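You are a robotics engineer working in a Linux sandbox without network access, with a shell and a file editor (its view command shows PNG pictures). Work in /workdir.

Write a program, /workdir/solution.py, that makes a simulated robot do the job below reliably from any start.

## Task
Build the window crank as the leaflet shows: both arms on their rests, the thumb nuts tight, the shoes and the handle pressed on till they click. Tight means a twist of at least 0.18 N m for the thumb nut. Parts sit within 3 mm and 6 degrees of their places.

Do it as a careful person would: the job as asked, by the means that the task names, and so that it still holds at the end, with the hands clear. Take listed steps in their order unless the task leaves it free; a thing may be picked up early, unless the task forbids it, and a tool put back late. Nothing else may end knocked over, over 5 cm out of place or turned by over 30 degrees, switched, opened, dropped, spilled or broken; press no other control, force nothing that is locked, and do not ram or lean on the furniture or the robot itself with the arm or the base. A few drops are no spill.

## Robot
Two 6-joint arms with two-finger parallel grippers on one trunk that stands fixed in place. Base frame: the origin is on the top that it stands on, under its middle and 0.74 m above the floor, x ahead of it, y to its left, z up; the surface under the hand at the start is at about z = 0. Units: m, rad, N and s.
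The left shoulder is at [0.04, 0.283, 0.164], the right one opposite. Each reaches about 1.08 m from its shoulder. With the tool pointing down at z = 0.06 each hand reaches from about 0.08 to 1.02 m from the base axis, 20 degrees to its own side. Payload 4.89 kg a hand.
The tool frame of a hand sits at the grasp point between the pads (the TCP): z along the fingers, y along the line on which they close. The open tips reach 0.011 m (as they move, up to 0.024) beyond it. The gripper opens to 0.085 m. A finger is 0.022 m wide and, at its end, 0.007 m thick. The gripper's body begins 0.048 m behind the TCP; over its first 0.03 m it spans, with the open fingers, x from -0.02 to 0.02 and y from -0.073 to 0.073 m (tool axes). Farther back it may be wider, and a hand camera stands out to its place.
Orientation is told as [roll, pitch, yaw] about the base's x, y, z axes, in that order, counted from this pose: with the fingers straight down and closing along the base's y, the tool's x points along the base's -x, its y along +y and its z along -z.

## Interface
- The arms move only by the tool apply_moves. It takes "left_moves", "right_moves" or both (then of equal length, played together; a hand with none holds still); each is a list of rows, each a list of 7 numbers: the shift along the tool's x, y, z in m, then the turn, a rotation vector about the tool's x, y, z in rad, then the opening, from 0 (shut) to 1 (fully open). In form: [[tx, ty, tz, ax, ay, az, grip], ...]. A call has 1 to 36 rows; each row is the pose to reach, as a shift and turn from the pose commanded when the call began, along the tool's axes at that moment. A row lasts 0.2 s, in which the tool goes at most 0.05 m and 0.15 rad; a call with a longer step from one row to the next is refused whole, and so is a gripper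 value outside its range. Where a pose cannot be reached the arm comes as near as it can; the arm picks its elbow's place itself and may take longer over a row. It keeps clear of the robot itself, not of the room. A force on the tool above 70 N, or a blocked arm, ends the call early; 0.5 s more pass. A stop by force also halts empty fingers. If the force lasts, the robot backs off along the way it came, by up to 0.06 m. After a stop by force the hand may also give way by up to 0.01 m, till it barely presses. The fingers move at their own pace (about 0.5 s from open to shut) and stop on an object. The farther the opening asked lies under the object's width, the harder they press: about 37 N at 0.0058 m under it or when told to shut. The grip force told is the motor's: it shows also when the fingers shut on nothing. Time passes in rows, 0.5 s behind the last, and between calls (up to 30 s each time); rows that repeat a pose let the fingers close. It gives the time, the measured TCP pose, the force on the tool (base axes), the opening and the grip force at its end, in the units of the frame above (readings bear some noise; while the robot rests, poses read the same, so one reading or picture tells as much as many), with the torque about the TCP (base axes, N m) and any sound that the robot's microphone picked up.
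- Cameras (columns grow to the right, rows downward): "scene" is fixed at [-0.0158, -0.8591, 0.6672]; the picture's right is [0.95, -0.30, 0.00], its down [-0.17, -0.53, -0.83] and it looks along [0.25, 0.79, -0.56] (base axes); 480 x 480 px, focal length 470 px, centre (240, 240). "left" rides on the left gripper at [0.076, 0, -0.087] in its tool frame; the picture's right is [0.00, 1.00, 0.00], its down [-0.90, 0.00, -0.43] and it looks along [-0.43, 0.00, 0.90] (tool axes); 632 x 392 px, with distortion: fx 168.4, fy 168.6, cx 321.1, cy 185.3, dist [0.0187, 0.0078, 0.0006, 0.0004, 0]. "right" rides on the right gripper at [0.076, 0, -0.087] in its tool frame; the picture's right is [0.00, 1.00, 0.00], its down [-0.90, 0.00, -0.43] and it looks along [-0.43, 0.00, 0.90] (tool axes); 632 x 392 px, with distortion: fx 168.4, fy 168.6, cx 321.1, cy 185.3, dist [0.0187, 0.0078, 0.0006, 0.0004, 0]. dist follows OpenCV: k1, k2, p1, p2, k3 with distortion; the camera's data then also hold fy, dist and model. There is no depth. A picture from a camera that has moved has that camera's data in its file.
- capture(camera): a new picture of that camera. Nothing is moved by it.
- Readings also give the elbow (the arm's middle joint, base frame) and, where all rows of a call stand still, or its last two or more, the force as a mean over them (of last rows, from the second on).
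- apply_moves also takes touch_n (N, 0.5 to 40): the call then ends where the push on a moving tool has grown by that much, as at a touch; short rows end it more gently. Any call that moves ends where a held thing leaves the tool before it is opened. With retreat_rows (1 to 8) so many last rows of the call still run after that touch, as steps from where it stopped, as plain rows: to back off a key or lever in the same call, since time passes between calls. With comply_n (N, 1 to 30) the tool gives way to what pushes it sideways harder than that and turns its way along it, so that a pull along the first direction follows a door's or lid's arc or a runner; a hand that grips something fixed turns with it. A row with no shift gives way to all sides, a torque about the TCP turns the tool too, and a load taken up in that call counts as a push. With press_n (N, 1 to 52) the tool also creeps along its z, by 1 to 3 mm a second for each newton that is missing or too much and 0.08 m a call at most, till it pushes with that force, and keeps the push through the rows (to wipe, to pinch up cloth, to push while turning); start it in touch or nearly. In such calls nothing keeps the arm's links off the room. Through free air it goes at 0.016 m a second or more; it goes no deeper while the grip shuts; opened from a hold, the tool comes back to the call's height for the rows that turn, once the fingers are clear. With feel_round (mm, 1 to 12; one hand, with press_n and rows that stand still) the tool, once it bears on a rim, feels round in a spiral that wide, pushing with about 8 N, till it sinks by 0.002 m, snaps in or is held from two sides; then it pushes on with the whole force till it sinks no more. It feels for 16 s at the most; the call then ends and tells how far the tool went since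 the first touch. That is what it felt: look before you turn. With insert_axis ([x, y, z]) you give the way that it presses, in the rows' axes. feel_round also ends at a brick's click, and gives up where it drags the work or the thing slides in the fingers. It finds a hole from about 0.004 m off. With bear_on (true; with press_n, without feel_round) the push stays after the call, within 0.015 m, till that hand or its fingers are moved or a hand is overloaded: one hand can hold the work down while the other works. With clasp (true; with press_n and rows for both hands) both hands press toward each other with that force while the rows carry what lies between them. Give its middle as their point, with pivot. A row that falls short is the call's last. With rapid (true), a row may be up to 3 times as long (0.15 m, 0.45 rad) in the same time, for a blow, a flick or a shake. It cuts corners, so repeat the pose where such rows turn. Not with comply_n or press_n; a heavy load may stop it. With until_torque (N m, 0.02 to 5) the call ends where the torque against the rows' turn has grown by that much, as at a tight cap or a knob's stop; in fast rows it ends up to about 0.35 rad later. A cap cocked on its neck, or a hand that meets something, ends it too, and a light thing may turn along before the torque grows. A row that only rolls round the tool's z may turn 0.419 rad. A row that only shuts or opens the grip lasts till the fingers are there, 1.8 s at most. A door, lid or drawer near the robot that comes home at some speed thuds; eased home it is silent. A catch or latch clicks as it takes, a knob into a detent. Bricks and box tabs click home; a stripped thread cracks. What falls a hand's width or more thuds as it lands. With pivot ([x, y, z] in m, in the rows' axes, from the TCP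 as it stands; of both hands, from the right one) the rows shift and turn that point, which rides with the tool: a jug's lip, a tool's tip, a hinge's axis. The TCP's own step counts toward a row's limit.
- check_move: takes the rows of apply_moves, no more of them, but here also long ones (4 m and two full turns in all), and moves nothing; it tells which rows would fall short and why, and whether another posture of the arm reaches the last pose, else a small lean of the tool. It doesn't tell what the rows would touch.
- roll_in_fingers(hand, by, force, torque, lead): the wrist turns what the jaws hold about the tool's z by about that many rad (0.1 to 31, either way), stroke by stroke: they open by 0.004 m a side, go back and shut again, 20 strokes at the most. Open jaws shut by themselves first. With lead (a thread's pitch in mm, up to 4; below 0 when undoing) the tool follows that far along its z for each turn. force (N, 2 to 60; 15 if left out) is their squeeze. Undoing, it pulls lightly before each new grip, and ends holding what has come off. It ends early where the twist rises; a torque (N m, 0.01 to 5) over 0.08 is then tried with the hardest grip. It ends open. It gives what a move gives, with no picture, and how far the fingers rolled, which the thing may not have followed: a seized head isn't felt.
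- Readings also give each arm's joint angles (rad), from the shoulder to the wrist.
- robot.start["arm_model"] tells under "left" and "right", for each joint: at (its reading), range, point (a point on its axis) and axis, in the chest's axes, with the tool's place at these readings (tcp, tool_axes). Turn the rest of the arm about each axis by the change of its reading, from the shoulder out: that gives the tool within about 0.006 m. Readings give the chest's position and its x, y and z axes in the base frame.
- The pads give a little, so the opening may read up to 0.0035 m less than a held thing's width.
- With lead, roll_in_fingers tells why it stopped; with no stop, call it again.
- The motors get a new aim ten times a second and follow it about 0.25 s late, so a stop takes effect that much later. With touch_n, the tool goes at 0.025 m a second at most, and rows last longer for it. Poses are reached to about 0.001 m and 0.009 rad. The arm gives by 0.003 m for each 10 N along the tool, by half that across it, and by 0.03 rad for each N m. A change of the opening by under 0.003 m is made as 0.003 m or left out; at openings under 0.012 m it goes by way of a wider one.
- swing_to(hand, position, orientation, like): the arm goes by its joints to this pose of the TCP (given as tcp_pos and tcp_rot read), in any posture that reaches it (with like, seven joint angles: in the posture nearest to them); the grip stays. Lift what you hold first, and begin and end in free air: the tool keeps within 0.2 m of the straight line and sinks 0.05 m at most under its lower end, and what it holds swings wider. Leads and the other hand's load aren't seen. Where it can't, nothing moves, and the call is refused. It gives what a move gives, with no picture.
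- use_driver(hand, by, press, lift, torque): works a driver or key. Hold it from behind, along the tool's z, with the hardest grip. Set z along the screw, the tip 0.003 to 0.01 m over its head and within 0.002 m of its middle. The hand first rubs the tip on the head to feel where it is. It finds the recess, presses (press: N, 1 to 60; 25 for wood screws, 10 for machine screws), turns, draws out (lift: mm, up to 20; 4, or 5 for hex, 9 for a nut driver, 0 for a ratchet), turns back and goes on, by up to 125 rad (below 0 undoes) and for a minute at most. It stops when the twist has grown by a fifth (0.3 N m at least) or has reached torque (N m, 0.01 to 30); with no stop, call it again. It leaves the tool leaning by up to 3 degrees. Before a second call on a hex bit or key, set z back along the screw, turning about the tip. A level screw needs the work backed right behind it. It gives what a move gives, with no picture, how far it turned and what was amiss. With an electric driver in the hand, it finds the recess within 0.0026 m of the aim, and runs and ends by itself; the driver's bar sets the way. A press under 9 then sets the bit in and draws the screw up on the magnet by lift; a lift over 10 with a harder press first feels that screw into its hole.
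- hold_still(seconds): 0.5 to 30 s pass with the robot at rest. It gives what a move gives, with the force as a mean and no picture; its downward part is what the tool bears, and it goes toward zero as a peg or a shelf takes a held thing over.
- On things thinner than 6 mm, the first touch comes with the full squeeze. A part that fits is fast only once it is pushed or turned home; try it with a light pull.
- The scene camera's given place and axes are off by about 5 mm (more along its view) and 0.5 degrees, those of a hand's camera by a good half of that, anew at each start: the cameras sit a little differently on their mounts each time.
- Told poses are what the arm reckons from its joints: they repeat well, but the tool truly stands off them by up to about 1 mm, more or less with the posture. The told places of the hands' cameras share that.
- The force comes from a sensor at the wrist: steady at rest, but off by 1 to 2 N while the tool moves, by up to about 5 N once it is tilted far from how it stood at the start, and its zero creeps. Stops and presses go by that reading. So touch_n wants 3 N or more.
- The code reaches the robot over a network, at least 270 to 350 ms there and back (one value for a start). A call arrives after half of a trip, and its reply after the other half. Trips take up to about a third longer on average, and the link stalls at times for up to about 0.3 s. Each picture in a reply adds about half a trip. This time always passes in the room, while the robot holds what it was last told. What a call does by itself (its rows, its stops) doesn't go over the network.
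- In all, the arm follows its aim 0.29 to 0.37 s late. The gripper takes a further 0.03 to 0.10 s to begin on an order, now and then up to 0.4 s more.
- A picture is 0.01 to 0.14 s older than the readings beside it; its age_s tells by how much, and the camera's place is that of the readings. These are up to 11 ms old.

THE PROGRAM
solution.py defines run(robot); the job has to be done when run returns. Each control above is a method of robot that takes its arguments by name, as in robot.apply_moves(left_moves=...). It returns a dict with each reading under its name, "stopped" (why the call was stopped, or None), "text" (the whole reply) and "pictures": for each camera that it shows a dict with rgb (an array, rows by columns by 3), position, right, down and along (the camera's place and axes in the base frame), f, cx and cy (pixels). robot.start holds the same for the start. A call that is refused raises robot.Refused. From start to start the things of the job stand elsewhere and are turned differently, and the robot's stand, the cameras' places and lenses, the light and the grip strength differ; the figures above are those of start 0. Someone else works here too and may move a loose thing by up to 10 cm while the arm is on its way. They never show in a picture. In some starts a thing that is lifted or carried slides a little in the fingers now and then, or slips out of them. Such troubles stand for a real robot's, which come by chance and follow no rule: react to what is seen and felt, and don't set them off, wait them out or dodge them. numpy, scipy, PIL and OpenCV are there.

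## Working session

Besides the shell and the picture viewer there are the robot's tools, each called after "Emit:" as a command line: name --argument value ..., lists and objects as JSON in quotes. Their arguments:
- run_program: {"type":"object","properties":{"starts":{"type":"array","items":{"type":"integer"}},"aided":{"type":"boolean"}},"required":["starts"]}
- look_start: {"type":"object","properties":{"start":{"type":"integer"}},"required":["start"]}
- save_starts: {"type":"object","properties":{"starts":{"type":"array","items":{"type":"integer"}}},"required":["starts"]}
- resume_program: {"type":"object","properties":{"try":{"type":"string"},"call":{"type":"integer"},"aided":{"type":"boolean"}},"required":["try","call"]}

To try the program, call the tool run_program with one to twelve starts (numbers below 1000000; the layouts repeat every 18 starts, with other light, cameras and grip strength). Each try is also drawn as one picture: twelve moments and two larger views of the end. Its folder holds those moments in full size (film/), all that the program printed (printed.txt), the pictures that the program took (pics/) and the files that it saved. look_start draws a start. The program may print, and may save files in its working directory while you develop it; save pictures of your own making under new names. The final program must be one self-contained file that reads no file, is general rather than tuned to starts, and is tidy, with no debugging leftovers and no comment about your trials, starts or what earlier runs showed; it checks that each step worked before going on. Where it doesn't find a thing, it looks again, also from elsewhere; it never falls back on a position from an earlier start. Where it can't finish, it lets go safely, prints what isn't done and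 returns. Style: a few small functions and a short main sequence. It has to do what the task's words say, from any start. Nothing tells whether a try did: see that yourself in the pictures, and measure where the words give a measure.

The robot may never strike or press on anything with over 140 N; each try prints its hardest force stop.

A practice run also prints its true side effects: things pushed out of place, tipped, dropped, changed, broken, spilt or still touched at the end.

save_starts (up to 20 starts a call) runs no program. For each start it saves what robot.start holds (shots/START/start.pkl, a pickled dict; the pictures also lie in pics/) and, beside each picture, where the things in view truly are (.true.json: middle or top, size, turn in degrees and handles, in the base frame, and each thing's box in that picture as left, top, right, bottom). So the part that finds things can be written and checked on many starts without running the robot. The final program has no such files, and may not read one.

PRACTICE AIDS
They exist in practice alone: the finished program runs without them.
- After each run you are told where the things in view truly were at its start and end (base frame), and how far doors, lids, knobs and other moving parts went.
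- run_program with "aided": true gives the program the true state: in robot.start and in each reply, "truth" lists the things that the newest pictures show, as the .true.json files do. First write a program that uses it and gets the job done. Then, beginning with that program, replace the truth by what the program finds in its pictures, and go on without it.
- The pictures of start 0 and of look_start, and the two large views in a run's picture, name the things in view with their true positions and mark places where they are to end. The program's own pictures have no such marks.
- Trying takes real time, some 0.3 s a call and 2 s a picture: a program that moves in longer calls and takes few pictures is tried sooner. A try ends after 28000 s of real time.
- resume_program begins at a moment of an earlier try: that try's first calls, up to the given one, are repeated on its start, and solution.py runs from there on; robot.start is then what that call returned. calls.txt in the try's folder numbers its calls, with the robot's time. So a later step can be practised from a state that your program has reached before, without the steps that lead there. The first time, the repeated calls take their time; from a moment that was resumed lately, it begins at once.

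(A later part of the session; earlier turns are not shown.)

```bash
cd /workdir && cat src/40* src/45*
```

```text
# ---------------------------------------------------------------- pictures

MOUNT = frame([0.0762, 0, -0.0865], [-0.4305, 0, 0.9026], Y)
TONES = np.array([[0.33, 0.34, 0.33], [1, -1, 0], [0.5, 0.5, -1]], np.float32)
MATERIALS = ("table", "wood", "brass", "grey", "white", "black")


def hues(rgb):
    """Brightness, redness and blueness, as logarithms."""
    r, g, b = np.log(cv2.GaussianBlur(rgb.astype(np.float32), (0, 0), 0.7) + 4).transpose(2, 0, 1)
    return g, r - g, b - g


def table_hue(rgb):
    """The greenest common hue of a picture; all other hues are taken against it."""
    _, red, blue = hues(rgb)
    steps = np.arange(-0.5, 0.3, 0.01)
    counts = cv2.GaussianBlur(np.histogram2d(red.ravel(), blue.ravel(), [steps, steps])[0], (0, 0), 1)
    best = np.argmax(counts * np.exp(-20 * np.maximum(steps[:-1, None], -0.22)))
    return steps[list(np.unravel_index(best, counts.shape))] + 0.005


def paint(rgb, table):
    """For each material, how much each pixel looks like it."""
    light, red, blue = hues(rgb)
    red, blue = red - np.float32(table[0]), blue - np.float32(table[1])

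    def near(r, b, r_range, b_range):
        return np.exp(-((red - r) / r_range) ** 4 - ((blue - b) / b_range) ** 4)

    table, wood, grey = near(0, 0, 0.045, 0.07), near(0.35, -0.27, 0.14, 0.2), near(0.115, 0.03, 0.065, 0.14)
    ground = table + wood + np.float32(1e-3)
    light = light - cv2.blur(light * ground, (41, 41)) / cv2.blur(ground, (41, 41))
    white = np.clip(0.5 + (light + 0.1) / 0.3, 0, 1)
    black = np.clip(0.5 - (light + 0.2) / 0.3, 0, 1) * near(0.11, 0.03, 0.09, 0.17)
    brass = np.clip(0.5 - (blue + 0.55) / 0.15, 0, 1)
    return dict(zip(MATERIALS, (table, wood, brass, grey, grey * white, black)))


def sample(image, pixels):
    return cv2.remap(image, np.atleast_3d(pixels).astype(np.float32), None, cv2.INTER_LINEAR)


class View:
    """A picture of a hand's camera, with the balls that fill the robot's arms at that moment."""

    def __init__(self, picture, hand, balls):
        self.picture, self.hand, self.balls = picture, hand, balls
        self.tool = frame(picture["position"], picture["along"], picture["right"]) @ inv(MOUNT)
        self.blockers = [(gripper_shape(hand.opening), self.tool)]

    def among(self, things):
        """Names the things that may hide what is looked for next."""
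        self.blockers[1:] = [(thing.shape, thing.pose) for thing in things if "board" not in thing.kind]
        return self

    def slopes(self):
        tones = cv2.GaussianBlur(cv2.transform(self.picture["rgb"].astype(np.float32), TONES), (0, 0), 0.8)
        return np.dstack([cv2.Sobel(tones, -1, *way, scale=1 / 8) for way in ((1, 0), (0, 1))])

    def faint(self):
        """The slope that an edge needs to stand out from the grain."""
        return 4 + 1.5 * np.median(np.abs(self.slopes[::3, ::3, 0]))

    def materials(self):
        return paint(self.picture["rgb"], self.hand.table_hue)

    @property
    def camera(self):
        return self.tool @ self.hand.mount

    @property
    def eye(self):
        return self.camera[:3, 3]

    def project(self, points):
        lens = self.picture
        x, y, z = np.moveaxis(carry(inv(self.camera), points), -1, 0)
        x, y = np.array([x, y]) / np.maximum(z, 1e-3)
        k1, k2, p1, p2, k3 = lens["dist"]
        r2 = np.minimum(x * x + y * y, 9)
        gain = 1 + r2 * (k1 + r2 * (k2 + r2 * k3))
        return np.stack([lens["f"] * (x * gain + 2 * p1 * x * y + p2 * (r2 + 2 * x * x)) + lens["cx"] - 0.5,
                         lens["fy"] * (y * gain + 2 * p2 * x * y + p1 * (r2 + 2 * y * y)) + lens["cy"] - 0.5], -1)

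    def hidden_by(self, shape, T, points, margin):
        eye = self.eye
        rays, offset = points - eye, T[:3, 3] - eye
        sideways = offset @ offset - (rays @ offset) ** 2 / (rays * rays).sum(1)
        hidden = sideways < (shape.size + margin) ** 2
        hidden[hidden] = shape.hides(T, points[hidden], eye, margin).any(0)
        return hidden

    def sees(self, points, border=3):
        """Which of the points are in the picture and not behind the robot or a blocker."""
        pixels = self.project(points)
        seen = ((pixels > border) & (pixels < np.array(self.picture["rgb"].shape[1::-1]) - 1 - border)).all(1)
        for shape, T in self.blockers:
            seen[seen] = ~self.hidden_by(shape, T, points[seen], 1.5 * MM)
        rays, spans = (points[seen] - self.eye).astype(np.float32), self.balls[:, :3] - self.eye
        far = np.linalg.norm(rays, axis=1, keepdims=True)
        grazing = np.sqrt(np.maximum((spans * spans).sum(1) - self.balls[:, 3] ** 2, 0))
        seen[seen] = ~((rays / far @ spans.T.astype(np.float32) > grazing) & (far > grazing - 0.03)).any(1)
        return seen

    def edges(self, shape, T, reach):
        """Looks for the shape's edges within reach pixels of where they should be. For each point: its place,
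        the pixels that it moves across its edge for a shift, the pixels that it is off, and the edge's clarity."""
        points, tangents = shape.edges(T, self.eye)
        keep = self.sees(points, reach + 2)
        keep[keep] = ~shape.hides(T, points[keep], self.eye).any(0)
        points, tangents = points[keep], tangents[keep]
        if not len(points):
            return points, points, np.zeros(0), np.zeros(0)
        pixels = self.project(points)
        rates = (self.project(points[:, None] + 1e-5 * np.eye(3)) - pixels[:, None]) / 1e-5
        normals = np.einsum("ni,nij->nj", tangents, rates) @ [[0, 1], [-1, 0]]
        normals /= np.linalg.norm(normals, axis=1, keepdims=True) + 1e-9
        offsets = np.arange(-reach - 0.5, reach + 0.6, 0.5)
        slopes = sample(self.slopes, pixels[:, None] + offsets[:, None] * normals[:, None])
        across = slopes[..., :3] * normals[:, None, :1] + slopes[..., 3:] * normals[:, None, 1:]
        strength = np.linalg.norm(across, axis=2)
        before, here, after = strength[:, :-2], strength[:, 1:-1], strength[:, 2:]
        peaks = np.where((here >= before) & (here >= after), here * np.exp(-(offsets[1:-1] / reach) ** 2), 0)
        best = np.arange(len(points)), peaks.argmax(1)
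        before, here, after = before[best], here[best], after[best]
        misses = offsets[best[1] + 1] + np.clip(0.25 * (before - after) / np.minimum(before - 2 * here + after, -1e-6), -0.25, 0.25)
        square = np.minimum(here ** 2 / ((slopes[best[0], best[1] + 1] ** 2).sum(1) + 1e-6) / 0.8, 1)
        clarity = (peaks[best] > 0) * square * here ** 2 / (here ** 2 + self.faint ** 2)
        return points, np.einsum("nij,nj->ni", rates, normals), misses, clarity

    def colouring(self, shape, T):
        """The share of the shape's inside that has its material's colour; None if it is mostly out of sight."""
        marks = np.array([[-0.55, 0, 0], [0.55, 0, 0], [0, -0.55, 0], [0, 0.55, 0], [0, 0, -0.55], [0, 0, 0.55]])
        points = np.concatenate([carry(T @ solid.place, marks * solid.half) for solid in shape.solids])
        seen = self.sees(points)
        pixels = self.project(points).reshape(-1, 1, len(marks), 2)
        shares = np.concatenate([sample(self.materials[s.material], p)[0] for s, p in zip(shape.solids, pixels)])
        weights = np.repeat([np.prod(np.sort(solid.half)[1:]) for solid in shape.solids], len(marks))
        return np.average(shares[seen], weights=weights[seen]) if weights[seen].sum() > 0.4 * weights.sum() else None


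def fit(shape, start, views, leeway, reaches=(4, 2.5, 1.5, 1.5), axes=np.eye(3), calibrate=False):
    """The pose near start at which the shape's edges lie on those of the views. Leeway is how far it may be off
    along and about the axes, in mm and degrees. With calibrate the camera's mount is corrected as well."""
    T, hand = start, views[0].hand
    scale = np.repeat([MM, DEG], 3)
    prior = np.zeros((12, 12))
    prior[:6, :6] = np.kron(np.eye(2), axes.T) / (np.array(leeway) * scale)[:, None]
    prior[6:, 6:] = np.diag(1 / (np.array([3, 3, 4, 0.4, 0.4, 0.4]) * scale))
    count = 12 if calibrate else 6
    for reach in reaches:
        rows, misses, weights = [], [], []
        for view in views:
            points, rates, miss, clarity = view.edges(shape, T, reach)
            R = view.camera[:3, :3]
            rows.append(np.c_[rates, np.cross(points - T[:3, 3], rates), -rates @ R, -np.cross(points - view.eye, rates) @ R])
            misses.append(miss)
            weights.append(clarity * min(1, 60 / max(len(miss), 1)) / 0.4 ** 2)
        rows, misses, weights = np.concatenate(rows)[:, :count], np.concatenate(misses), np.concatenate(weights)
        stiffness = (prior.T @ prior)[:count, :count]
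        strain = np.r_[difference(T, start), difference(inv(MOUNT) @ hand.mount, np.eye(4))][:count]
        step = np.zeros(count)
        for _ in range(4):
            weighted = rows.T * (weights / (1 + ((misses - rows @ step) * 3 / reach) ** 2))
            step = np.linalg.solve(weighted @ rows + stiffness, weighted @ misses - stiffness @ strain)
        T = nudged(T, step[:6])
        if calibrate:
            hand.mount = hand.mount @ nudged(np.eye(4), step[6:])
    return T


def support(shape, T, views):
    """For each edge point in sight, from 0 to 1, how well the views bear it out."""
    found = [view.edges(shape, T, 1.5) for view in views]
    return np.concatenate([clarity * np.exp(-(misses / 0.8) ** 2) for _, _, misses, clarity in found])


def evidence(shape, T, views):
    return (support(shape, T, views) - 0.35).sum()


# ---------------------------------------------------------------- finding things

PITCH = 2 * MM
GROUND = np.stack(np.meshgrid(np.arange(-0.04, 0.66, PITCH), np.arange(-1, 1, PITCH), 0, indexing="ij"), -1)[:, :, 0]
# The height of each kind's origin as it usually lies, and the height of the outline that it shows from above.
HEIGHTS = {"base": (0, 64), "leaflet": (0, 5), "board": (0, 9), "worm": (25, 25), "arm": (21, 25), "cover": (7, 25),
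           "handle": (18, 18), "bushing": (12, 13), "shoe": (12, 12), "nut": (15, 15)}
# The heights on which each kind can lie level.
RESTS = collections.defaultdict(lambda: (0, 9), worm=(0, 9, 17.2), arm=(0, 9, 21))
LEAFLET_FOOT = Shape("grey").box((-210, 210), (0, 24), (0, 1)).made_of("any").box((-215, 215), (24, 50), (0, 1))


@functools.cache
def stencils(kind):
    """Filters, one per material, that answer to the kind's top view, for each way that it may lie;
    also their stride on the ground grid and their radius."""
    shape = LEAFLET_FOOT if kind == "leaflet" else SHAPES[kind]
    middle = (shape.skin.min(0) + shape.skin.max(0)) / 2 * [1, 1, 0]
    stride = 1 if kind in STOCK else 3
    radius = int(np.linalg.norm((shape.skin - middle)[:, :2], axis=1).max() / PITCH / stride) + 7
    steps = np.arange(-radius, radius + 1) * PITCH * stride
    points = np.stack(np.meshgrid(steps, steps, -1, indexing="ij"), -1).reshape(-1, 3)
    found = []
    for lie in [shift(-middle), turn(np.pi * Y) @ shift(-middle)][:2 if kind == "handle" else 1]:
        labels, filters = np.full(len(points), "", object), {}
        for solid, hidden in zip(shape.solids, shape.hides(lie, points, 1e3 * Z, 0)):
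            labels[hidden] = solid.material
        for material in set(labels) - {"", "any"}:
            inside = (labels == material).reshape(len(steps), -1)
            gaps = cv2.distanceTransform((~inside).astype(np.uint8), cv2.DIST_L2, 5)
            around = (gaps > 1.5 / stride) & (gaps < 1.5 + 4 / stride) & (labels != "any").reshape(gaps.shape)
            filters[material] = (inside / inside.sum() - around / around.sum()).astype(np.float32)
        for yaw in [0] if kind in ROUND else range(0, 360, 6 if kind in STOCK else 3):
            spin = cv2.getRotationMatrix2D((radius, radius), yaw, 1)
            found.append((turn(yaw * DEG * Z) @ lie, {m: cv2.warpAffine(f, spin, f.shape) / len(filters) for m, f in filters.items()}))
    return found, stride, steps[-1]


def window(centre, radius):
    return tuple(slice(max(0, int((c - radius - low) / PITCH)), max(1, int((c + radius - low) / PITCH)))
                 for c, low in zip(centre[:2], GROUND[0, 0]))


def top_view(view, points, known):
    """The materials that the view shows at a grid of points, and where it shows them rather than the known things."""
    rays = points.reshape(-1, 3) - view.eye
    seen = view.among(()).sees(view.eye + rays)
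    for thing in known:
        seen[seen] = ~view.hidden_by(thing.shape, thing.pose, view.eye - rays[seen] * view.eye[2] / rays[0, 2], 3 * MM)
    seen, pixels = seen.reshape(points.shape[:2]), view.project(points)
    return {name: np.where(seen, sample(image, pixels), np.float32(0.3)) for name, image in view.materials.items()}, seen


def sighting(kind, view, known, centre, radius, open_ground):
    """The pose within radius of centre at which the view looks most like the kind, after its score from 0 to 1."""
    origin, face = np.array(HEIGHTS[kind]) * MM
    lies, stride, rim = stencils(kind)
    points, allowed = (grid[window(centre, radius + rim)][::stride, ::stride] for grid in (GROUND, open_ground))
    points = points + face * Z
    if min(points.shape) == 0:
        return 0, None
    maps, _ = top_view(view, points, [thing for thing in known if "board" not in thing.kind])
    allowed = allowed & (np.linalg.norm((points - centre)[..., :2], axis=2) < radius)
    best = 0, None
    for lie, filters in lies:
        scores = allowed * sum(cv2.filter2D(maps[m] - 0.3, -1, f, borderType=cv2.BORDER_CONSTANT) for m, f in filters.items())
        if scores.max() > best[0]:
            best = scores.max(), shift(points.reshape(-1, 3)[scores.argmax()] + (origin - face) * Z) @ lie
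    return best


def meeting_point(views, points):
    """The point nearest to the rays from each view's eye through its point."""
    squares = [np.eye(3) - np.outer(*[unit(point - view.eye)] * 2) for view, point in zip(views, points)]
    return np.linalg.solve(sum(squares) + 1e-3 * np.eye(3), sum(S @ p for S, p in zip(squares, points)) + 1e-3 * points[0])


def refined(shape, poses, views, tilt):
    """The best of the poses after fitting, each free to tilt by about so many degrees."""
    for reaches, kept in (((5, 3), 8), ((3, 2, 1.5, 1.5), 1)):
        poses = [fit(shape, T, views, (4, 4, 4, tilt, tilt, 15), reaches) for T in poses]
        poses = sorted(poses, key=lambda T: -evidence(shape, T, views))[:kept]
    return poses[0]


def measure(kind, views, sighted):
    """The full pose of a part from close views and the poses at which they sighted it. A part is taken to lie
    level, on the table or on its board, unless the views speak clearly for a lean."""
    shape, middle = SHAPES[kind], middle_of(kind)
    centre = shift(meeting_point(views, [carry(T, middle) for T in sighted]))
    lies = [turn(np.pi * X), np.eye(4)] if kind in ROUND else [shift(-carry(T, middle)) @ T for T in sighted]
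    level = refined(shape, [centre @ lie for lie in lies], views, 0.01)
    rest = min(RESTS[kind], key=lambda rest: abs(rest * MM - lowest(shape, level)))
    level = fit(shape, shift(0, 0, rest * MM - lowest(shape, level)) @ level, views, (3, 3, 0.3, 0.01, 0.01, 5))
    tilts = (25, 55, 90, 125, 155) if kind in ROUND else (10, 22)
    turns = [turn(tilt * DEG * heading(a)) for tilt in tilts for a in np.arange(0, 360, 30) * DEG]
    leaning = refined(shape, [centre @ R @ lie for R in turns for lie in lies[kind in ROUND:]], views, 15)
    gain = (evidence(shape, leaning, views) - evidence(shape, level, views)) / max(len(support(shape, level, views)), 1)
    return leaning if gain > 0.09 and (kind not in ROUND or abs(leaning[2, 2]) < np.cos(7 * DEG)) else level


def lowest(shape, T):
    return carry(T, shape.skin)[:, 2].min()
```

```bash
cd /workdir && cat src/50* src/60* src/70*
```

```text
# ---------------------------------------------------------------- the arms' reach

DOWN = np.diag([-1.0, 1.0, -1.0, 1.0])
JOINTS = [0, 1, 3, 4, 5, 6]
PARKS = [np.array([pan, -0.3, 1.0, 0.7, np.pi / 2, 0.0]) for pan in (-0.7, 0.0, 0.55)]
EASE = np.array([0.3, 0.0, 1.9, 1.9, np.pi / 2, 0.0])
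HAND_BALLS = np.array([[0, 0, -0.085, 0.04], [0, 0.038, -0.07, 0.03], [0, -0.038, -0.07, 0.03],
                       [0.082, 0, -0.099, 0.032], [0.05, 0, -0.12, 0.025]])


def upright(position, yaw=0.0):
    """A tool pose with the fingers straight down."""
    return shift(position) @ turn(yaw * Z) @ DOWN


def balls_along(a, b, radius, count):
    return np.c_[np.linspace(a, b, count), np.full(count, radius)]


def ball_gap(a, b):
    return (np.linalg.norm(a[:, None, :3] - b[None, :, :3], axis=2) - a[:, None, 3] - b[None, :, 3]).min()


class Arm:
    """The links of one arm. The left one is reckoned as the mirror image of a right one."""

    def __init__(self, start, side):
        model = start["arm_model"][side]
        self.mirror = np.diag([1.0, -1.0 if side == "left" else 1.0, 1.0, 1.0])
        points = carry(self.mirror, np.array(model["point"])[JOINTS] + start["chest position"])
        tcp = carry(self.mirror, np.add(model["tcp"], start["chest position"]))
        across = heading(model["at"][0] + np.pi / 2)
        flat = points - np.outer(points @ across, across)
        link = unit(carry(self.mirror, model["axis"][5]))
        self.root = points[0]
        self.offsets = (points - self.root) @ across
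        self.upper, self.fore = np.linalg.norm(flat[2:4] - flat[1:3], axis=1)
        self.wrist = abs((points[5] - points[4]) @ link)
        self.tool = np.linalg.norm(np.cross(tcp - points[4], link))
        self.limits = np.array(model["range"])[JOINTS] + [0.04, -0.04]

    def solve(self, T):
        """The joint angles for a tool pose, elbow up; None if it is out of reach."""
        T = self.mirror @ T @ self.mirror
        z = T[:3, 2]
        centre = T[:3, 3] - self.tool * z - self.root
        radius = np.hypot(*centre[:2])
        if radius < self.offsets[4] + 0.02:
            return None
        pan = np.arctan2(centre[1], centre[0]) - np.arcsin(self.offsets[4] / radius)
        forward, across = heading(pan), heading(pan + np.pi / 2)
        if abs(z @ across) > 0.93:
            return None
        link = unit(np.cross(z, across))
        out, up = (centre - self.wrist * link) @ np.c_[forward, Z]
        bend = (out ** 2 + up ** 2 - self.upper ** 2 - self.fore ** 2) / (2 * self.upper * self.fore)
        if abs(bend) > 0.97:
            return None
        bend = np.arccos(bend)
        lift = np.arctan2(out, up) - np.arctan2(self.fore * np.sin(bend), self.upper + self.fore * np.cos(bend))
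        nod = lift + bend + np.arctan2(link[2], link @ forward)
        roll = np.arctan2(T[:3, 1] @ link, -T[:3, 0] @ link)
        angles = np.array([pan, lift, bend, nod, np.arccos(z @ across), roll])
        return angles if ((self.limits[:, 0] < angles) & (angles < self.limits[:, 1])).all() else None

    def chain(self, angles):
        """The tool pose at these angles, and balls that fill the arm's root, its forearm and its hand."""
        pan, lift, bend, nod, swing, roll = angles
        forward, across = heading(pan), heading(pan + np.pi / 2)
        upper, fore, link = (np.sin(a) * forward + np.cos(a) * Z
                             for a in (lift, lift + bend, lift + bend - nod + np.pi / 2))
        z = np.cos(swing) * across + np.sin(swing) * np.cross(across, link)
        elbow = self.root + self.upper * upper
        wrist = elbow + self.fore * fore + self.offsets[3] * across
        knuckle = wrist + (self.offsets[4] - self.offsets[3]) * across
        centre = knuckle + self.wrist * link
        T = frame(centre + self.tool * z, z, -link) @ turn(roll * Z)
        side = self.offsets[1] * across
        root = np.r_[balls_along(self.root - 0.15 * Z, self.root + 0.02 * Z, 0.066, 5),
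                     balls_along(self.root, self.root + 1.1 * side, 0.062, 4),
                     balls_along(self.root + side, elbow + side, 0.055, 10)]
        forearm = np.r_[balls_along(elbow + 1.1 * side, elbow, 0.062, 4), balls_along(elbow, wrist, 0.045, 10)]
        hand = np.r_[balls_along(wrist - 0.02 * across, knuckle, 0.042, 4),
                     balls_along(knuckle - 0.02 * link, centre, 0.042, 4),
                     balls_along(centre - 0.02 * z, centre + 0.14 * z, 0.04, 5),
                     np.c_[carry(T, HAND_BALLS[:, :3]), HAND_BALLS[:, 3]]]
        return (self.mirror @ T @ self.mirror, *(balls @ self.mirror for balls in (root, forearm, hand)))


# ---------------------------------------------------------------- the hands

FULL = 0.085


class Trouble(Exception):
    """A step went wrong or cannot be done as things stand."""


class NoWay(Trouble):
    """The planned pose cannot be reached; nothing is amiss with the work."""


def tip_reach(opening):
    """How far the finger tips stand beyond the TCP: they swing forward as they shut."""
    return np.sqrt(0.0575 ** 2 - (opening / 2 - 0.0057) ** 2) - 0.033


@functools.lru_cache(64)
def finger_points(opening):
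    """Points on the skin of both fingers, in the tool frame."""
    pad = [(x, y, z) for x in (-11, -5.5, 0, 5.5, 11) for y in (0, 7) for z in (0, 6, 12, 20, 28, 37)]
    back = [(x, y, z) for x in (-8, 0, 8) for y, z in ((11, 9), (15, 17), (20, 26), (26, 36), (32, 46), (34, 58))]
    points = np.array(pad + back) * MM * [1, 1, -1] + [0, opening / 2, tip_reach(opening)]
    return np.r_[points, points * [1, -1, 1]]


def gripper_shape(opening):
    s, tip, inner = Shape(), tip_reach(opening) / MM, opening / 2 / MM
    for k in (-1, 1):
        s.box((-11, 11), (k * (inner + 1.5), k * (inner + 7)), (tip - 38, tip - 1.5))
        s.box((-8, 8), (k * (inner + 5), k * (inner + 13)), (tip - 45, tip - 7))
        s.box((-20, 20), (k * (0.72 * inner + 2), k * (inner + 34)), (-90, tip - 42))
    return s.box((-20, 20), (-75, 75), (-140, -50)).box((-38, 38), (-75, 75), (-140, -70))


def steps_needed(poses, step):
    gaps = np.array([difference(b, a) for a, b in zip(poses, poses[1:])])
    return max(np.linalg.norm(gaps[:, :3], axis=1).max() / step, np.linalg.norm(gaps[:, 3:], axis=1).max() / 0.13)


def straight(start, goal, step=0.04):
    count = max(1, int(np.ceil(steps_needed([start, goal], step))))
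    return [nudged(start, difference(goal, start) * k / count) for k in range(1, count + 1)]


class Hand:
    def __init__(self, robot, side):
        self.robot, self.side = robot, side
        self.arm = Arm(robot.start, side)
        self.mount, self.table_hue = MOUNT, None
        self.skew = np.eye(4)  # where this hand sees the base, in the frame of the base
        self.load, self.hold = None, None  # the part in the fingers, and its pose in the tool frame
        self.gap = FULL
        self.read(robot.start)
        self.aim = self.pose

    def read(self, reply):
        self.reply = reply
        self.pose = shift(reply[self.side + "_tcp_pos"])
        self.pose[:3, :3] = Rotation.from_euler("xyz", reply[self.side + "_tcp_rot"]).as_matrix() @ DOWN[:3, :3]
        self.angles = np.array(reply[self.side + "_joint angles"])[JOINTS]
        self.opening = reply[self.side + "_opening"]
        self.force = np.array(reply[self.side + "_force"])
        if self.load:
            self.load.pose = self.pose @ self.hold

    def check_load(self):
        """Raises Trouble if the fingers have closed on nothing, and notes where the part may have landed."""
        if self.load and self.opening < 4 * MM:
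            part, self.load = self.load, None
            part.pose = shift(*part.middle[:2], 0.012) @ shift(-middle_of(part.kind))
            raise Trouble(f"the {part.kind} slipped out of the fingers")

    def follow(self, poses, **options):
        """Runs the poses as rows. Returns why the arm stopped, if it did."""
        for first in range(0, len(poses), 36):
            steps = [inv(self.aim) @ T for T in poses[first:first + 36]]
            rows = [[*map(float, T[:3, 3]), *map(float, rotvec(T)), float(self.gap / FULL)] for T in steps]
            self.read(self.robot.apply_moves(**{self.side + "_moves": rows}, **options))
            aim = self.aim @ steps[-1]
            error = difference(self.pose, aim)
            if self.reply["stopped"] or "press_n" in options or np.linalg.norm(error[:3]) > 3 * MM:
                self.aim = self.pose
            else:
                self.aim = nudged(aim, error * np.repeat([1.0 if distance(aim, self.aim) > 0.04 else 0.4, 0.3], 3))
            self.check_load()
            if self.reply["stopped"]:
                return self.reply["stopped"]
        return None

    def glide(self, goal, step=0.04, **options):
        return self.follow(straight(self.aim, goal, step), **options)

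    def settle(self, goal, within=0.3 * MM):
        """Goes to the pose, and tries again while the joints' friction leaves the tool off it."""
        for _ in range(5):
            self.glide(goal)
            if distance(self.pose, goal) < within:
                break

    def set_gap(self, gap):
        self.gap = float(np.clip(gap, 0, FULL))
        self.follow([self.aim])

    def let_go(self, play=8 * MM):
        self.load = None
        self.set_gap(self.opening + play)

    def strain(self, T):
        """How unlike the arm's ease a tool pose is."""
        angles = self.arm.solve(T)
        if angles is None:
            return np.inf
        return (angle_between(T[:3, 2], -Z) / (35 * DEG)) ** 2 + 0.12 * np.abs(angles - EASE).sum()


# ---------------------------------------------------------------- the workplace and ways through it

SKIES = (0.08, 0.15, 0.19)  # heights of travel; a part is carried at the lowest that is clear
MAST = np.r_[balls_along([0, 0, 0.03], [0, 0, 0.08], 0.06, 2), balls_along([0.04, 0, 0.09], [-0.08, 0, 0.09], 0.035, 4),
             balls_along([-0.01, 0, 0.1], [-0.2, 0, 1.0], 0.04, 16)]


def ground_index(points):
    cells = np.round((points[..., :2] - GROUND[0, 0, :2]) / PITCH).astype(int)
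    return tuple(np.clip(cells, 0, np.array(GROUND.shape[:2]) - 1).T)


class Cell:
    """The robot's hands and what is known of the bench. Whatever else stands on it counts as clutter."""

    def __init__(self, robot):
        self.hands = [Hand(robot, side) for side in ("left", "right")]
        self.things = [Thing("foot", shift(carry(hand.arm.mirror, hand.arm.root) * [1, 1, 0])) for hand in self.hands]
        self.base = None
        self.clutter_top, self.clutter_gaps = 0.0, np.ones(GROUND.shape[:2])
        self.dice = np.random.default_rng(0)

    def other(self, hand):
        return self.hands[hand is self.hands[0]]

    def all(self, kind):
        return [thing for thing in self.things if thing.kind == kind]

    def besides(self, *things):
        return [thing for thing in self.things if thing not in things]

    def room(self, balls, but=()):
        """How far the balls keep from the table, the clutter and the known things."""
        centres, radii = balls[:, :3], balls[:, 3]
        clutter = np.hypot(self.clutter_gaps[ground_index(centres)], np.maximum(centres[:, 2] - self.clutter_top, 0))
        least = (np.minimum(clutter, centres[:, 2]) - radii).min()
        for thing in self.besides(*but, *(hand.load for hand in self.hands)):
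            near = np.linalg.norm(centres - thing.pose[:3, 3], axis=1) - radii < thing.shape.size + least
            if least > 0 and near.any():
                least = min(least, (thing.shape.clearance(thing.pose, centres[near]) - radii[near]).min())
        return least

    def clear(self, hand, angles, others, margin, gaps=None, but=()):
        """Whether the arm at these angles is clear of the room, of itself and of the other arm in one of its postures.
        The fingers are taken with the given gaps, or else as they are now and with their load."""
        if angles is None:
            return False
        T, root, forearm, front = hand.arm.chain(angles)
        points = [finger_points(gap) for gap in gaps or [hand.opening]]
        if hand.load and not gaps:
            points.append(carry(hand.hold, hand.load.shape.skin))
        fingers = np.pad(carry(T, np.concatenate(points)), ((0, 0), (0, 1)))
        if self.room(fingers, but) < margin or self.room(np.r_[forearm, front], but) < 6 * MM:
            return False
        tool = np.r_[front[-10:], fingers[::9]]
        moving = np.r_[root[9:], forearm, front, fingers[::9]]
        if ball_gap(root, np.r_[front, tool]) < 0.028 or ball_gap(forearm, tool) < 0.02 or ball_gap(MAST, moving) < 0.025:
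            return False
        arm = self.other(hand).arm
        return any(ball_gap(moving, np.concatenate(arm.chain(q)[1:])) > 0.028 for q in others)

    def reaches(self, hand, poses, margin, **how):
        """Whether the hand can take these poses, and rise from the last, once the other arm has made room."""
        poses = [*poses, *(shift(lift * Z) @ poses[-1] for lift in (0.04, 0.08))]
        return all(self.clear(hand, hand.arm.solve(T), PARKS, margin, **how) for T in poses)

    def rise(self, hand, T, sky, others):
        """Rows from T straight up to the travelling height, as far as they are clear, with a pause at the top."""
        rows = straight(T, shift((sky - T[2, 3]) * Z) @ T, 0.03) if T[2, 3] < sky - 0.005 else []
        rows = list(itertools.takewhile(lambda T: self.clear(hand, hand.arm.solve(T), others, 0.1 * MM), rows))
        return rows + rows[-1:]

    def sweep(self, hand, stations, sky, others):
        """Rows that go by the joints through the stations, high except near both ends. None if they are not clear."""
        ends = [hand.arm.chain(q)[0][:3, 3] for q in (stations[0], stations[-1])]
        rows = []
        for a, b in zip(stations, stations[1:]):
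            count = int(10 * steps_needed([hand.arm.chain(q)[0] for q in np.linspace(a, b, 11)], 0.042)) + 1
            for q in np.linspace(a, b, count + 1)[1:]:
                rows.append(hand.arm.chain(q)[0])
                x, y, z = rows[-1][:3, 3]
                floor = min([sky] + [end[2] + 0.4 * np.hypot(x - end[0], y - end[1]) for end in ends]) - 0.015
                margin = np.interp(min(np.linalg.norm(rows[-1][:3, 3] - end) for end in ends), (0.01, 0.08), (1, 15))
                if z < floor or not self.clear(hand, q, others, margin * MM):
                    return None
            rows.append(rows[-1])
        return rows

    def route(self, hand, goal, others):
        """Rows to the goal: up, across and down, with detours where needed. None if no clear way is found."""
        here, there = hand.arm.solve(hand.aim), hand.arm.solve(goal)
        if not self.clear(hand, there, others, 1 * MM):
            return None
        for sky in SKIES[not hand.load and distance(hand.aim, goal) > 0.12:]:
            up, down = self.rise(hand, hand.aim, sky, others), self.rise(hand, goal, sky, others)
            start = hand.arm.solve(up[-1]) if up else hand.angles if here is None else here
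            end = hand.arm.solve(down[-1]) if down else there
            for attempt in range(160 if sky == SKIES[-1] else 1):
                detour = [self.waypoint(hand, start + share * (end - start), attempt % 2)
                          for share in np.sort(self.dice.random(min(2, -(-attempt // 50))))]
                rows = all(q is not None for q in detour) and self.sweep(hand, [start, *detour, end], sky, others)
                if rows:
                    return up + rows + down[-3::-1] + [goal]
        return None

    def waypoint(self, hand, angles, by_joints):
        """Joint angles some way off the given ones, by chance."""
        if by_joints:
            return hand.arm.solve(hand.arm.chain(angles + self.dice.normal(0, 0.3, 6))[0])
        return hand.arm.solve(shift(self.dice.normal([0.02, 0, 0.06], [0.07, 0.09, 0.06])) @ hand.arm.chain(angles)[0])

    def drive(self, hand, rows):
        if hand.follow(rows):
            raise Trouble(f"the {hand.side} hand was stopped on its way: {hand.reply['stopped']}")

    def park(self, hand, parks=PARKS):
        for park in parks:
            rows = self.route(hand, hand.arm.chain(park)[0], [self.other(hand).angles])
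            if rows:
                self.drive(hand, rows)
                return True
        return False

    def travel(self, hand, goal, then=()):
        """Takes the hand to the goal, after the other arm has made room for it and for the poses to follow."""
        other = self.other(hand)

        def way(posture):
            there = np.concatenate(other.arm.chain(posture)[1:])
            if all(q is not None and ball_gap(np.concatenate(hand.arm.chain(q)[1:]), there) > 0.028
                   for q in map(hand.arm.solve, then)):
                return self.route(hand, goal, [posture])

        for last in (False, True):
            rows = way(other.angles)
            if rows:
                return self.drive(hand, rows)
            for park in PARKS:
                rows = way(park)
                if rows and self.park(other, [park]):
                    return self.drive(hand, rows)
            if last or not self.park(hand):
                raise NoWay(f"there is no clear way for the {hand.side} hand")

    def robot_balls(self, hand):
        """Balls that fill what the hand's camera may see of the robot, apart from its own gripper."""
        balls = [*hand.arm.chain(hand.angles)[1:3], *self.other(hand).arm.chain(self.other(hand).angles)[1:], MAST]
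        return np.concatenate(balls) + [0, 0, 0, 0.012]

    def look(self, hand):
        picture = hand.robot.capture(camera=hand.side)["pictures"][hand.side]
        if hand.table_hue is None:
            hand.table_hue = table_hue(picture["rgb"])
        return View(picture, hand, self.robot_balls(hand))

    def viewpoints(self, point, reach, hands, unlike, facing):
        """Hands and tool poses that show the point from about this far, best first: from another side than the
        given views, or in the given direction."""
        options = []
        for hand, yaw, lean, further in itertools.product(hands, np.arange(0, 360, 20), (0, -20, 20, -40), (0, 0.04, 0.1, 0.18)):
            T = turn(yaw * DEG * Z) @ turn(lean * DEG * Y) @ DOWN
            sight = T[:3, :3] @ unit([-np.interp(reach, (0.15, 0.2), (0.4, 0.15)), 0, 1])
            T = shift(point - (reach + further) * sight) @ T @ shift(-MOUNT[:3, 3])
            angles = hand.arm.solve(T)
            if angles is not None:
                cost = 12 * sum(max(0, 0.65 - angle_between(sight, point - view.eye)) for view in unlike)
                cost += 6 * angle_between(sight, facing) if facing is not None else abs(lean) / 25
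                options.append((cost + 25 * further + 0.15 * np.abs(angles - hand.angles).sum(), hand, T))
        for _, hand, T in sorted(options, key=lambda option: option[0]):
            if self.reaches(hand, [T], 12 * MM, gaps=[FULL]) and self.in_sight(point, carry(T, MOUNT[:3, 3])):
                yield hand, T

    def in_sight(self, point, eye):
        tall = self.all("base") + self.all("leaflet") + self.all("foot")
        return not any(thing.shape.hides(thing.pose, point[None] + unit(eye - point) * 0.015, eye).any() for thing in tall)

    def look_at(self, point, reach, hands=None, unlike=(), facing=None):
        for hand, T in itertools.islice(self.viewpoints(point, reach, hands or self.hands, unlike, facing), 0, 15, 3):
            with contextlib.suppress(NoWay):
                self.travel(hand, T)
                if hand.gap < FULL:
                    hand.set_gap(FULL)
                return self.look(hand)
        raise NoWay(f"no hand can look at {np.round(point, 3)}")

    def move_base(self, T):
        self.base.pose = T
        for thing in self.things:
            if thing.seat is not None:
                thing.pose = T @ thing.seat
```

```bash
cd /workdir && cat src/75* src/80*
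```

```text
# ---------------------------------------------------------------- getting to know the bench

LIKENESS = {"base": 0.3, "leaflet": 0.3, "board": 0.3, "cover": 0.55, "arm": 0.55, "worm": 0.5, "handle": 0.65,
            "nut": 0.4, "bushing": 0.45, "shoe": 0.42}


def survey(cell, x=0.36):
    """Pictures of the whole bench from above the leaflet's height."""
    views = []
    for hand, side in zip(cell.hands, (1, -1)):
        hand.glide(shift(0, 0, max(0.0, 0.36 - hand.pose[2, 3])) @ hand.aim)
    for hand, side in zip(cell.hands, (1, -1)):
        for y in (0.1, 0.38, 0.66):
            with contextlib.suppress(NoWay):
                cell.travel(hand, upright([x, side * y, 0.33]) @ turn(12 * DEG * Y))
                views.append(cell.look(hand))
        cell.park(hand)
    return views


def best_sighting(cell, kind, views, radius, centre=None, but=None):
    """The best likeness of the kind in the views, near the given centre or else below each camera, with its pose."""
    found = [sighting(kind, view, cell.besides(but), view.eye if centre is None else centre, radius, cell.clutter_gaps > 0.01)
             for view in views]
    return max(found, key=lambda pair: pair[0])


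def find_fixture(cell, kind, views, radius, centre=None):
    score, T = best_sighting(cell, kind, views, radius, centre)
    if score < LIKENESS[kind]:
        raise Trouble(f"the {kind} was not found")
    views = [view.among(cell.things) for view in views]
    return Thing(kind, fit(SHAPES[kind], T, views, (8, 8, 0.1, 0.1, 0.1, 3), (4, 3, 2)))


def map_clutter(cell, views):
    """Marks as clutter each wide patch that no view shows as bare table and no known thing accounts for."""
    bare = np.zeros(GROUND.shape[:2], bool)
    for view in views:
        maps, seen = top_view(view, GROUND, ())
        bare |= seen & (maps["table"] > 0.5)
    points = GROUND[~bare]
    bare[~bare] = np.min([thing.shape.clearance(thing.pose, points) for thing in cell.things], axis=0) < 0.02
    clutter = cv2.morphologyEx((~bare).astype(np.uint8), cv2.MORPH_OPEN, cv2.getStructuringElement(cv2.MORPH_ELLIPSE, (31, 31)))
    cell.clutter_top, cell.clutter_gaps = 0.145, PITCH * cv2.distanceTransform(1 - clutter, cv2.DIST_L2, 5)


def calibrate(cell, hand):
    """Corrects the hand's camera from four views of the base, and notes where this hand sees the base."""
    base, views = cell.base, []
    for reach in (0.2, 0.17, 0.17, 0.17):
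        views.append(cell.look_at(carry(base.pose, 0.1 * Z), reach - 0.02, [hand], views).among(cell.besides(base)))
    T = fit(base.shape, base.pose, views, (5, 5, 0.5, 0.1, 0.1, 2), (6, 4, 3, 2, 1.5, 1.5), calibrate=True)
    if support(base.shape, T, views).mean() < 0.3:
        raise Trouble("the base does not look as it should")
    if hand is cell.hands[0]:
        cell.move_base(T)
    hand.skew = inv(base.pose) @ T


def face_crank_side(cell):
    """Turns the base's frame so that the side with the label is at -y."""
    label, shares = SHAPES["label"], []
    poses = sorted((cell.base.pose, cell.base.pose @ turn(np.pi * Z)), key=lambda T: -T[0, 1])
    for T in poses:
        with contextlib.suppress(NoWay):
            view = cell.look_at(carry(T, middle_of("label")), 0.24, facing=T[:3, 1] - 0.9 * Z)
            shares.append((view.among(cell.besides(cell.base)).colouring(label, T) or 0, T))
            if shares[-1][0] > 0.6:
                break
    share, T = max(shares, key=lambda pair: pair[0], default=(0, None))
    if share < 0.35:
        raise Trouble("the crank side's label was not found")
    cell.move_base(T)


def notice(cell, views, radius=0.22):
    """Adds the parts that are still missing from the stock and show in the views."""
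    for kind, count in STOCK.items():
        while len(cell.all(kind)) < count:
            score, T = best_sighting(cell, kind, views, radius)
            if score < LIKENESS[kind]:
                break
            cell.things.append(Thing(kind, T))


def take_stock(cell, board):
    """Looks over a parts board and around it, and tells from the parts on it where its rails or cradles are."""
    views = [cell.look_at(carry(board.pose, [0, y, 0.01]), 0.27, facing=0.1 * X - Z) for y in (-0.07, 0.07)]
    board.pose = fit(board.shape, board.pose, [view.among(cell.things) for view in views], (4, 4, 0.1, 0.1, 0.1, 2))
    notice(cell, views)
    for kind, name in (("worm", "worm board"), ("arm", "gear board")):
        for x, y, _ in (carry(inv(board.pose), part.middle) for part in cell.all(kind)):
            if abs(x) < 0.09 and abs(y) < 0.145:
                board.shape, board.pose = SHAPES[name], board.pose @ turn(np.pi * (y < 0) * Z)


def get_to_know(cell):
    views = survey(cell)
    cell.base = find_fixture(cell, "base", views, 0.36)
    cell.things.append(cell.base)
    for kind, offset, radius in (("leaflet", 0.2 * X, 0.35), ("board", 0.31 * Y, 0.18), ("board", -0.31 * Y, 0.18)):
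        cell.things.append(find_fixture(cell, kind, views, radius, cell.base.pose[:3, 3] + offset))
    map_clutter(cell, views)
    face_crank_side(cell)
    for hand in cell.hands:
        calibrate(cell, hand)
    for board in cell.all("board"):
        take_stock(cell, board)
    for kind, count in STOCK.items():
        near = np.mean([part.middle for part in cell.all(kind)] or [cell.base.middle], axis=0)
        search(cell, near, lambda: len(cell.all(kind)) == count, tries=4)


def loose(cell, kind):
    return [part for part in cell.all(kind) if part.seat is None]


def search(cell, around, found, tries=99):
    """Looks for missing parts until found() holds, first around the given point, then all over the job's place."""
    spots = [np.array([x, cell.base.pose[1, 3] + y, 0]) for x in (0.16, 0.42) for y in (-0.45, -0.22, 0, 0.22, 0.45)]
    spots = [around * [1, 1, 0], *sorted(spots, key=lambda spot: np.linalg.norm(spot - around))]
    for facing, spot in itertools.islice(itertools.product((-Z, -0.5 * X - Z), spots), tries):
        if not found():
            with contextlib.suppress(NoWay):
                notice(cell, [cell.look_at(spot, 0.28, facing=facing)])
    return found()


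def inspect(cell, part):
    """Measures a loose part from close by, following it if it has been moved. Returns whether it was there."""
    kind, views, sighted = part.kind, [], []
    for _ in range(6):
        hands = [views[0].hand] if views else None
        view = cell.look_at(part.middle, 0.125 + min(part.shape.size, 0.07), hands, views)
        for radius in (0.03, 0.15):
            score, T = best_sighting(cell, kind, [view], radius, part.middle, part)
            if score > LIKENESS[kind]:
                break
        else:
            break
        if np.linalg.norm(carry(T, middle_of(kind)) - part.middle) > 0.03:
            part.pose, views, sighted = T, [], []
            continue
        views.append(view)
        sighted.append(T)
        if len(views) > 1:
            part.pose = measure(kind, [view.among(cell.besides(part)) for view in views], sighted)
            if len(views) > 2 or abs(part.pose[2, 2]) > np.cos(1 * DEG):
                return True
    cell.things.remove(part)
    return False


def locate(cell, kind, near):
    """The loose part of the kind that lies nearest to the point, freshly measured."""
    for _ in range(5):
        if not search(cell, near, lambda: loose(cell, kind)):
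            raise Trouble(f"no loose {kind} was found")
        part = min(loose(cell, kind), key=lambda part: np.linalg.norm(part.middle - near))
        if inspect(cell, part):
            return part
        near = part.middle
    raise Trouble(f"no {kind} could be made out from close by")


# ---------------------------------------------------------------- taking and putting down

Grip = collections.namedtuple("Grip", "cost tool width lie")  # tool: in the part's frame; lie: the part in its goal's
Plan = collections.namedtuple("Plan", "hand grip goal")
PLAY = 9 * MM  # how much wider than a part the fingers open
SPINS = range(0, 360, 15)
# For each kind, in mm: its width between the pads, the ends of the line along which they touch it, and the turns
# about its z axis at which they can.
HOLDS = {"worm": (9.4, (0, -38, 0), (0, -64, 0), (90, 270)),
         "arm": (16.2, (36, 0, 2), (80, 0, 2), (0, 180)),
         "cover": (58.3, (-54, 0, 14), (54, 0, 14), (0, 180)),
         "bushing": (21.5, (0, 0, -6), (0, 0, 6), SPINS),
         "shoe": (17.8, (0, 0, -7), (0, 0, 6.5), SPINS),
         "nut": (25.6, (0, 0, -5), (0, 0, 5), SPINS)}
# What it costs to let a part go at a tilt: it falls upright from a small one, and a round one also rests on its side.
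TILT_COSTS = collections.defaultdict(lambda: ((0, 15, 30, 45, 180), (0, 0.5, 1.5, 9, 9)), {
    "bushing": ((0, 35, 55, 90, 125, 145, 180), (0, 1.2, 7, 5, 7, 1.2, 0)),
    "shoe": ((0, 30, 50, 90, 105, 180), (0, 1.2, 7, 5, 12, 12)),
    "nut": ((0, 15, 35, 90, 105, 180), (0, 1.2, 7, 5, 12, 12))})


@functools.cache
def grips(kind, leans, slides=(0,)):
    """Ways to grip the kind from above, leaning and off its middle by so much (degrees, mm), at several depths.
    Those cost less that have more of the line of touch well on the pads."""
    width, a, b, spins = HOLDS[kind]
    line, found = np.linspace(a, b, 41) * MM, []
    for lean, slide, depth in itertools.product(leans, slides, (5, 3.5, 2, 0, -2)):
        tools = [shift(line[20]) @ turn(spin * DEG * Z) @ turn(lean * DEG * Y) @ DOWN
                 @ shift(slide * MM, 0, depth * MM - tip_reach(width * MM)) for spin in spins]
        x, _, z = carry(inv(tools[0]), line).T
        inside = np.minimum(0.011 - np.abs(x), tip_reach(width * MM) - z) / MM
        touch = np.clip(inside / 3, 0, 1).mean() * np.linalg.norm(line[-1] - line[0]) / MM
        if inside.max() > 1.8 and touch > 1.8:
            cost = 6 / touch + abs(slide) / (10 if kind in ROUND else 25) + abs(lean) / 150
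            found += [Grip(cost, tool, width * MM, np.eye(4)) for tool in tools]
    return found


def building_grips(kind):
    leans = {"nut": (0,), "shoe": (0, -15, 15)}.get(kind, (0, -15, 15, -30, 30))
    slides = {"nut": (0,), "cover": (0, -12, 12, -24, 24), "arm": (0, -10, 10)}.get(kind, (0, -4, 4))
    return grips(kind, leans, slides)


@functools.cache
def turning_grips(kind):
    """The grips with which a part may be moved to a free place, each with the best way to lay it down there."""
    leans = tuple(range(-180, 180, 15) if kind in ROUND else range(-60, 61, 15))
    slides = (0, -4, 4, -8, 8) if kind in ROUND else tuple(range(-48, 49, 8))
    puts = [turn(lean * DEG * Y) @ DOWN for lean in range(-60, 61, 15)]
    found = []
    for grip in grips(kind, leans, slides):
        tilts = np.arccos(np.clip([put[2, :3] @ grip.tool[2, :3] for put in puts], -1, 1)) / DEG
        costs = np.interp(tilts, *TILT_COSTS[kind]) + (np.arange(-60, 61, 15) / 35) ** 2
        lie = puts[costs.argmin()] @ inv(grip.tool)
        low = lowest(SHAPES[kind], lie)
        drop = max(0.5 * MM, 2 * MM + low - carry(lie @ grip.tool, finger_points(grip.width))[:, 2].min())
        lie = shift(-carry(lie, middle_of(kind)) * [1, 1, 0] + (drop - low) * Z) @ lie
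        found.append(grip._replace(cost=grip.cost + costs.min() + drop / (10 * MM), lie=lie))
    return found


def fits(cell, hand, part, T, width, back):
    """Whether the hand can come to T along its fingers from this far back, close them there and rise."""
    gaps = (width, min(width + PLAY, FULL))
    return cell.reaches(hand, [T, T @ shift(0, 0, -back), T], 1.2 * MM, gaps=gaps, but=[part])


def plan(cell, part, grips, goals):
    """The best hand and grip with which the part can be taken where it lies and brought to one of the goals, each of
    which is a cost and a pose."""
    options, misses = [], 0
    for grip in grips:
        T = part.pose @ grip.tool
        if abs(T[2, 1]) < 0.42 and T[2, 2] < -0.45 and carry(T, finger_points(grip.width))[:, 2].min() > MM:
            cost = grip.cost + 3 * abs(T[2, 1]) + 0.3 * cell.dice.random()
            options += [(cost + hand.strain(T), hand, grip) for hand in cell.hands]
    for cost, hand, grip in sorted(options, key=lambda option: option[0]):
        if cost < np.inf and misses < 40 and fits(cell, hand, part, part.pose @ grip.tool, grip.width, 0.035):
            put = grip.lie @ grip.tool
            costs = [extra + hand.strain(goal @ put) for extra, goal in goals]
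            for k in np.argsort(costs)[:min(150, np.isfinite(costs).sum())]:
                if fits(cell, hand, part, goals[k][1] @ put, grip.width, 0.025):
                    return Plan(hand, grip, goals[k][1] @ grip.lie)
            misses += 1
    return None


def refit(cell, thing, view, leeway, start=None, axes=np.eye(3), reaches=(4, 2.5, 1.5, 1.5)):
    """The thing's pose as the view shows it, and how well the view bears that out."""
    views = [view.among(cell.besides(thing))]
    T = fit(thing.shape, thing.pose if start is None else start, views, leeway, reaches, axes)
    found = support(thing.shape, T, views)
    return T, found.sum() / max(len(found), 10)


def check_hold(cell, hand, view, leeway):
    """Notes how the load lies in the fingers; the leeway goes by the tool's axes."""
    T, sureness = refit(cell, hand.load, view, leeway, axes=hand.pose[:3, :3])
    if sureness > 0.15:
        hand.load.pose, hand.hold = T, inv(hand.pose) @ T


def back_out(hand, way=0.03):
    hand.glide(hand.aim @ shift(0, 0, -way), 0.015)


def pick(cell, part, hand, grip):
    hand.set_gap(grip.width + PLAY)
    cell.travel(hand, part.pose @ grip.tool @ shift(0, 0, -0.035), [part.pose @ grip.tool])
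    part.pose, sureness = refit(cell, part, cell.look(hand), (2.5, 2.5, 0.4, 0.1, 0.1, 2))
    if sureness < 0.15:
        raise Trouble(f"the {part.kind} is no longer where it was")
    T = part.pose @ grip.tool
    hand.glide(T @ shift(0, 0, -0.02))
    hand.glide(T, 3 * MM, touch_n=5)
    if distance(hand.pose, T) < 2.5 * MM:
        hand.set_gap(0)
    if hand.gap or not -4.5 * MM < hand.opening - grip.width < 2 * MM:
        hand.set_gap(max(hand.opening, grip.width) + PLAY)
        back_out(hand)
        raise Trouble(f"the fingers did not close on the {part.kind}")
    hand.load, hand.hold = part, inv(hand.pose) @ part.pose
    check_hold(cell, hand, cell.look(hand), (2, 1.5, 0.5, 0.7, 0.7, 1.5))
    cell.drive(hand, straight(hand.aim, shift(0.03 * Z) @ hand.aim, 0.01))


def free_spots(cell, part):
    """Places of bare table that both arms reach with ease, as goals for a plan: the nearer and roomier the better."""
    goals = []
    for x, y in itertools.product(np.arange(0.16, 0.5, 0.03), np.arange(-0.57, 0.58, 0.03) + cell.base.pose[1, 3]):
        things = [thing for thing in cell.besides(part) if thing.kind != "foot"]
        room = min(cell.clutter_gaps[ground_index(np.array([x, y]))],
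                   *(thing.shape.clearance(thing.pose, np.array([[x, y, 0.008]]))[0] for thing in things)) - part.shape.size
        if room > 0.015 and all(np.linalg.norm([x, y, 0] - foot.pose[:3, 3]) > 0.29 for foot in cell.all("foot")):
            goals.append((3 * np.linalg.norm([x, y, 0] - part.middle) + 40 * max(0, 0.05 - room) + 12 * max(0, 0.22 - x), x, y))
    return [(cost, shift(x, y, 0) @ turn(yaw * DEG * Z)) for cost, x, y in sorted(goals)[:40] for yaw in range(0, 360, 30)]


def put_down(cell, hand, goal):
    T = goal @ inv(hand.hold)
    cell.travel(hand, shift(0.025 * Z) @ T, [T])
    hand.glide(T, 2.5 * MM, touch_n=5)
    hand.let_go()
    back_out(hand)


def lay_aside(cell, hand):
    """Lays the load down at a free place, in the way that it is held."""
    part = hand.load
    lie = shift(-part.middle * [1, 1, 0] + (MM - lowest(part.shape, part.pose)) * Z) @ part.pose
    for _, spot in sorted(free_spots(cell, part), key=lambda goal: goal[0] + hand.strain(goal[1] @ lie @ inv(hand.hold))):
        for drop in (0, 0.005):
            goal = shift(drop * Z) @ spot @ lie
            if fits(cell, hand, part, goal @ inv(hand.hold), hand.opening, 0.025):
                return put_down(cell, hand, goal)
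    raise NoWay(f"there is no place to lay the {part.kind} down")


def stands_ready(cell, part):
    """Whether a part lies flat and right side up, so that it can be built in as it is gripped."""
    skin = carry(shift(MM * Z) @ part.pose, part.shape.skin)
    leans_on_board = any(board.shape.clearance(board.pose, skin).min() < 0.6 * MM for board in cell.all("board"))
    return part.pose[2, 2] > np.cos(1 * DEG) and not (leans_on_board and part.kind in ROUND)


def fetch(cell, kind, goals):
    """Picks up a part of the kind so that it can go to one of the goals, after standing it up or moving it to a free
    place if need be."""
    near = goals[0][1][:3, 3]
    for _ in range(4):
        part = locate(cell, kind, near)
        if kind == "bushing" and part.pose[2, 2] < 0:
            part.pose = part.pose @ turn(np.pi * X)
        way = stands_ready(cell, part) and plan(cell, part, building_grips(kind), goals)
        if way:
            pick(cell, part, way.hand, way.grip)
            return way
        way = plan(cell, part, turning_grips(kind), free_spots(cell, part))
        if not way:
            raise Trouble(f"the {kind} lies where no hand can take it")
        pick(cell, part, way.hand, way.grip)
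        put_down(cell, way.hand, way.goal)
        near = part.middle
    raise Trouble(f"the {kind} could not be stood up")
```

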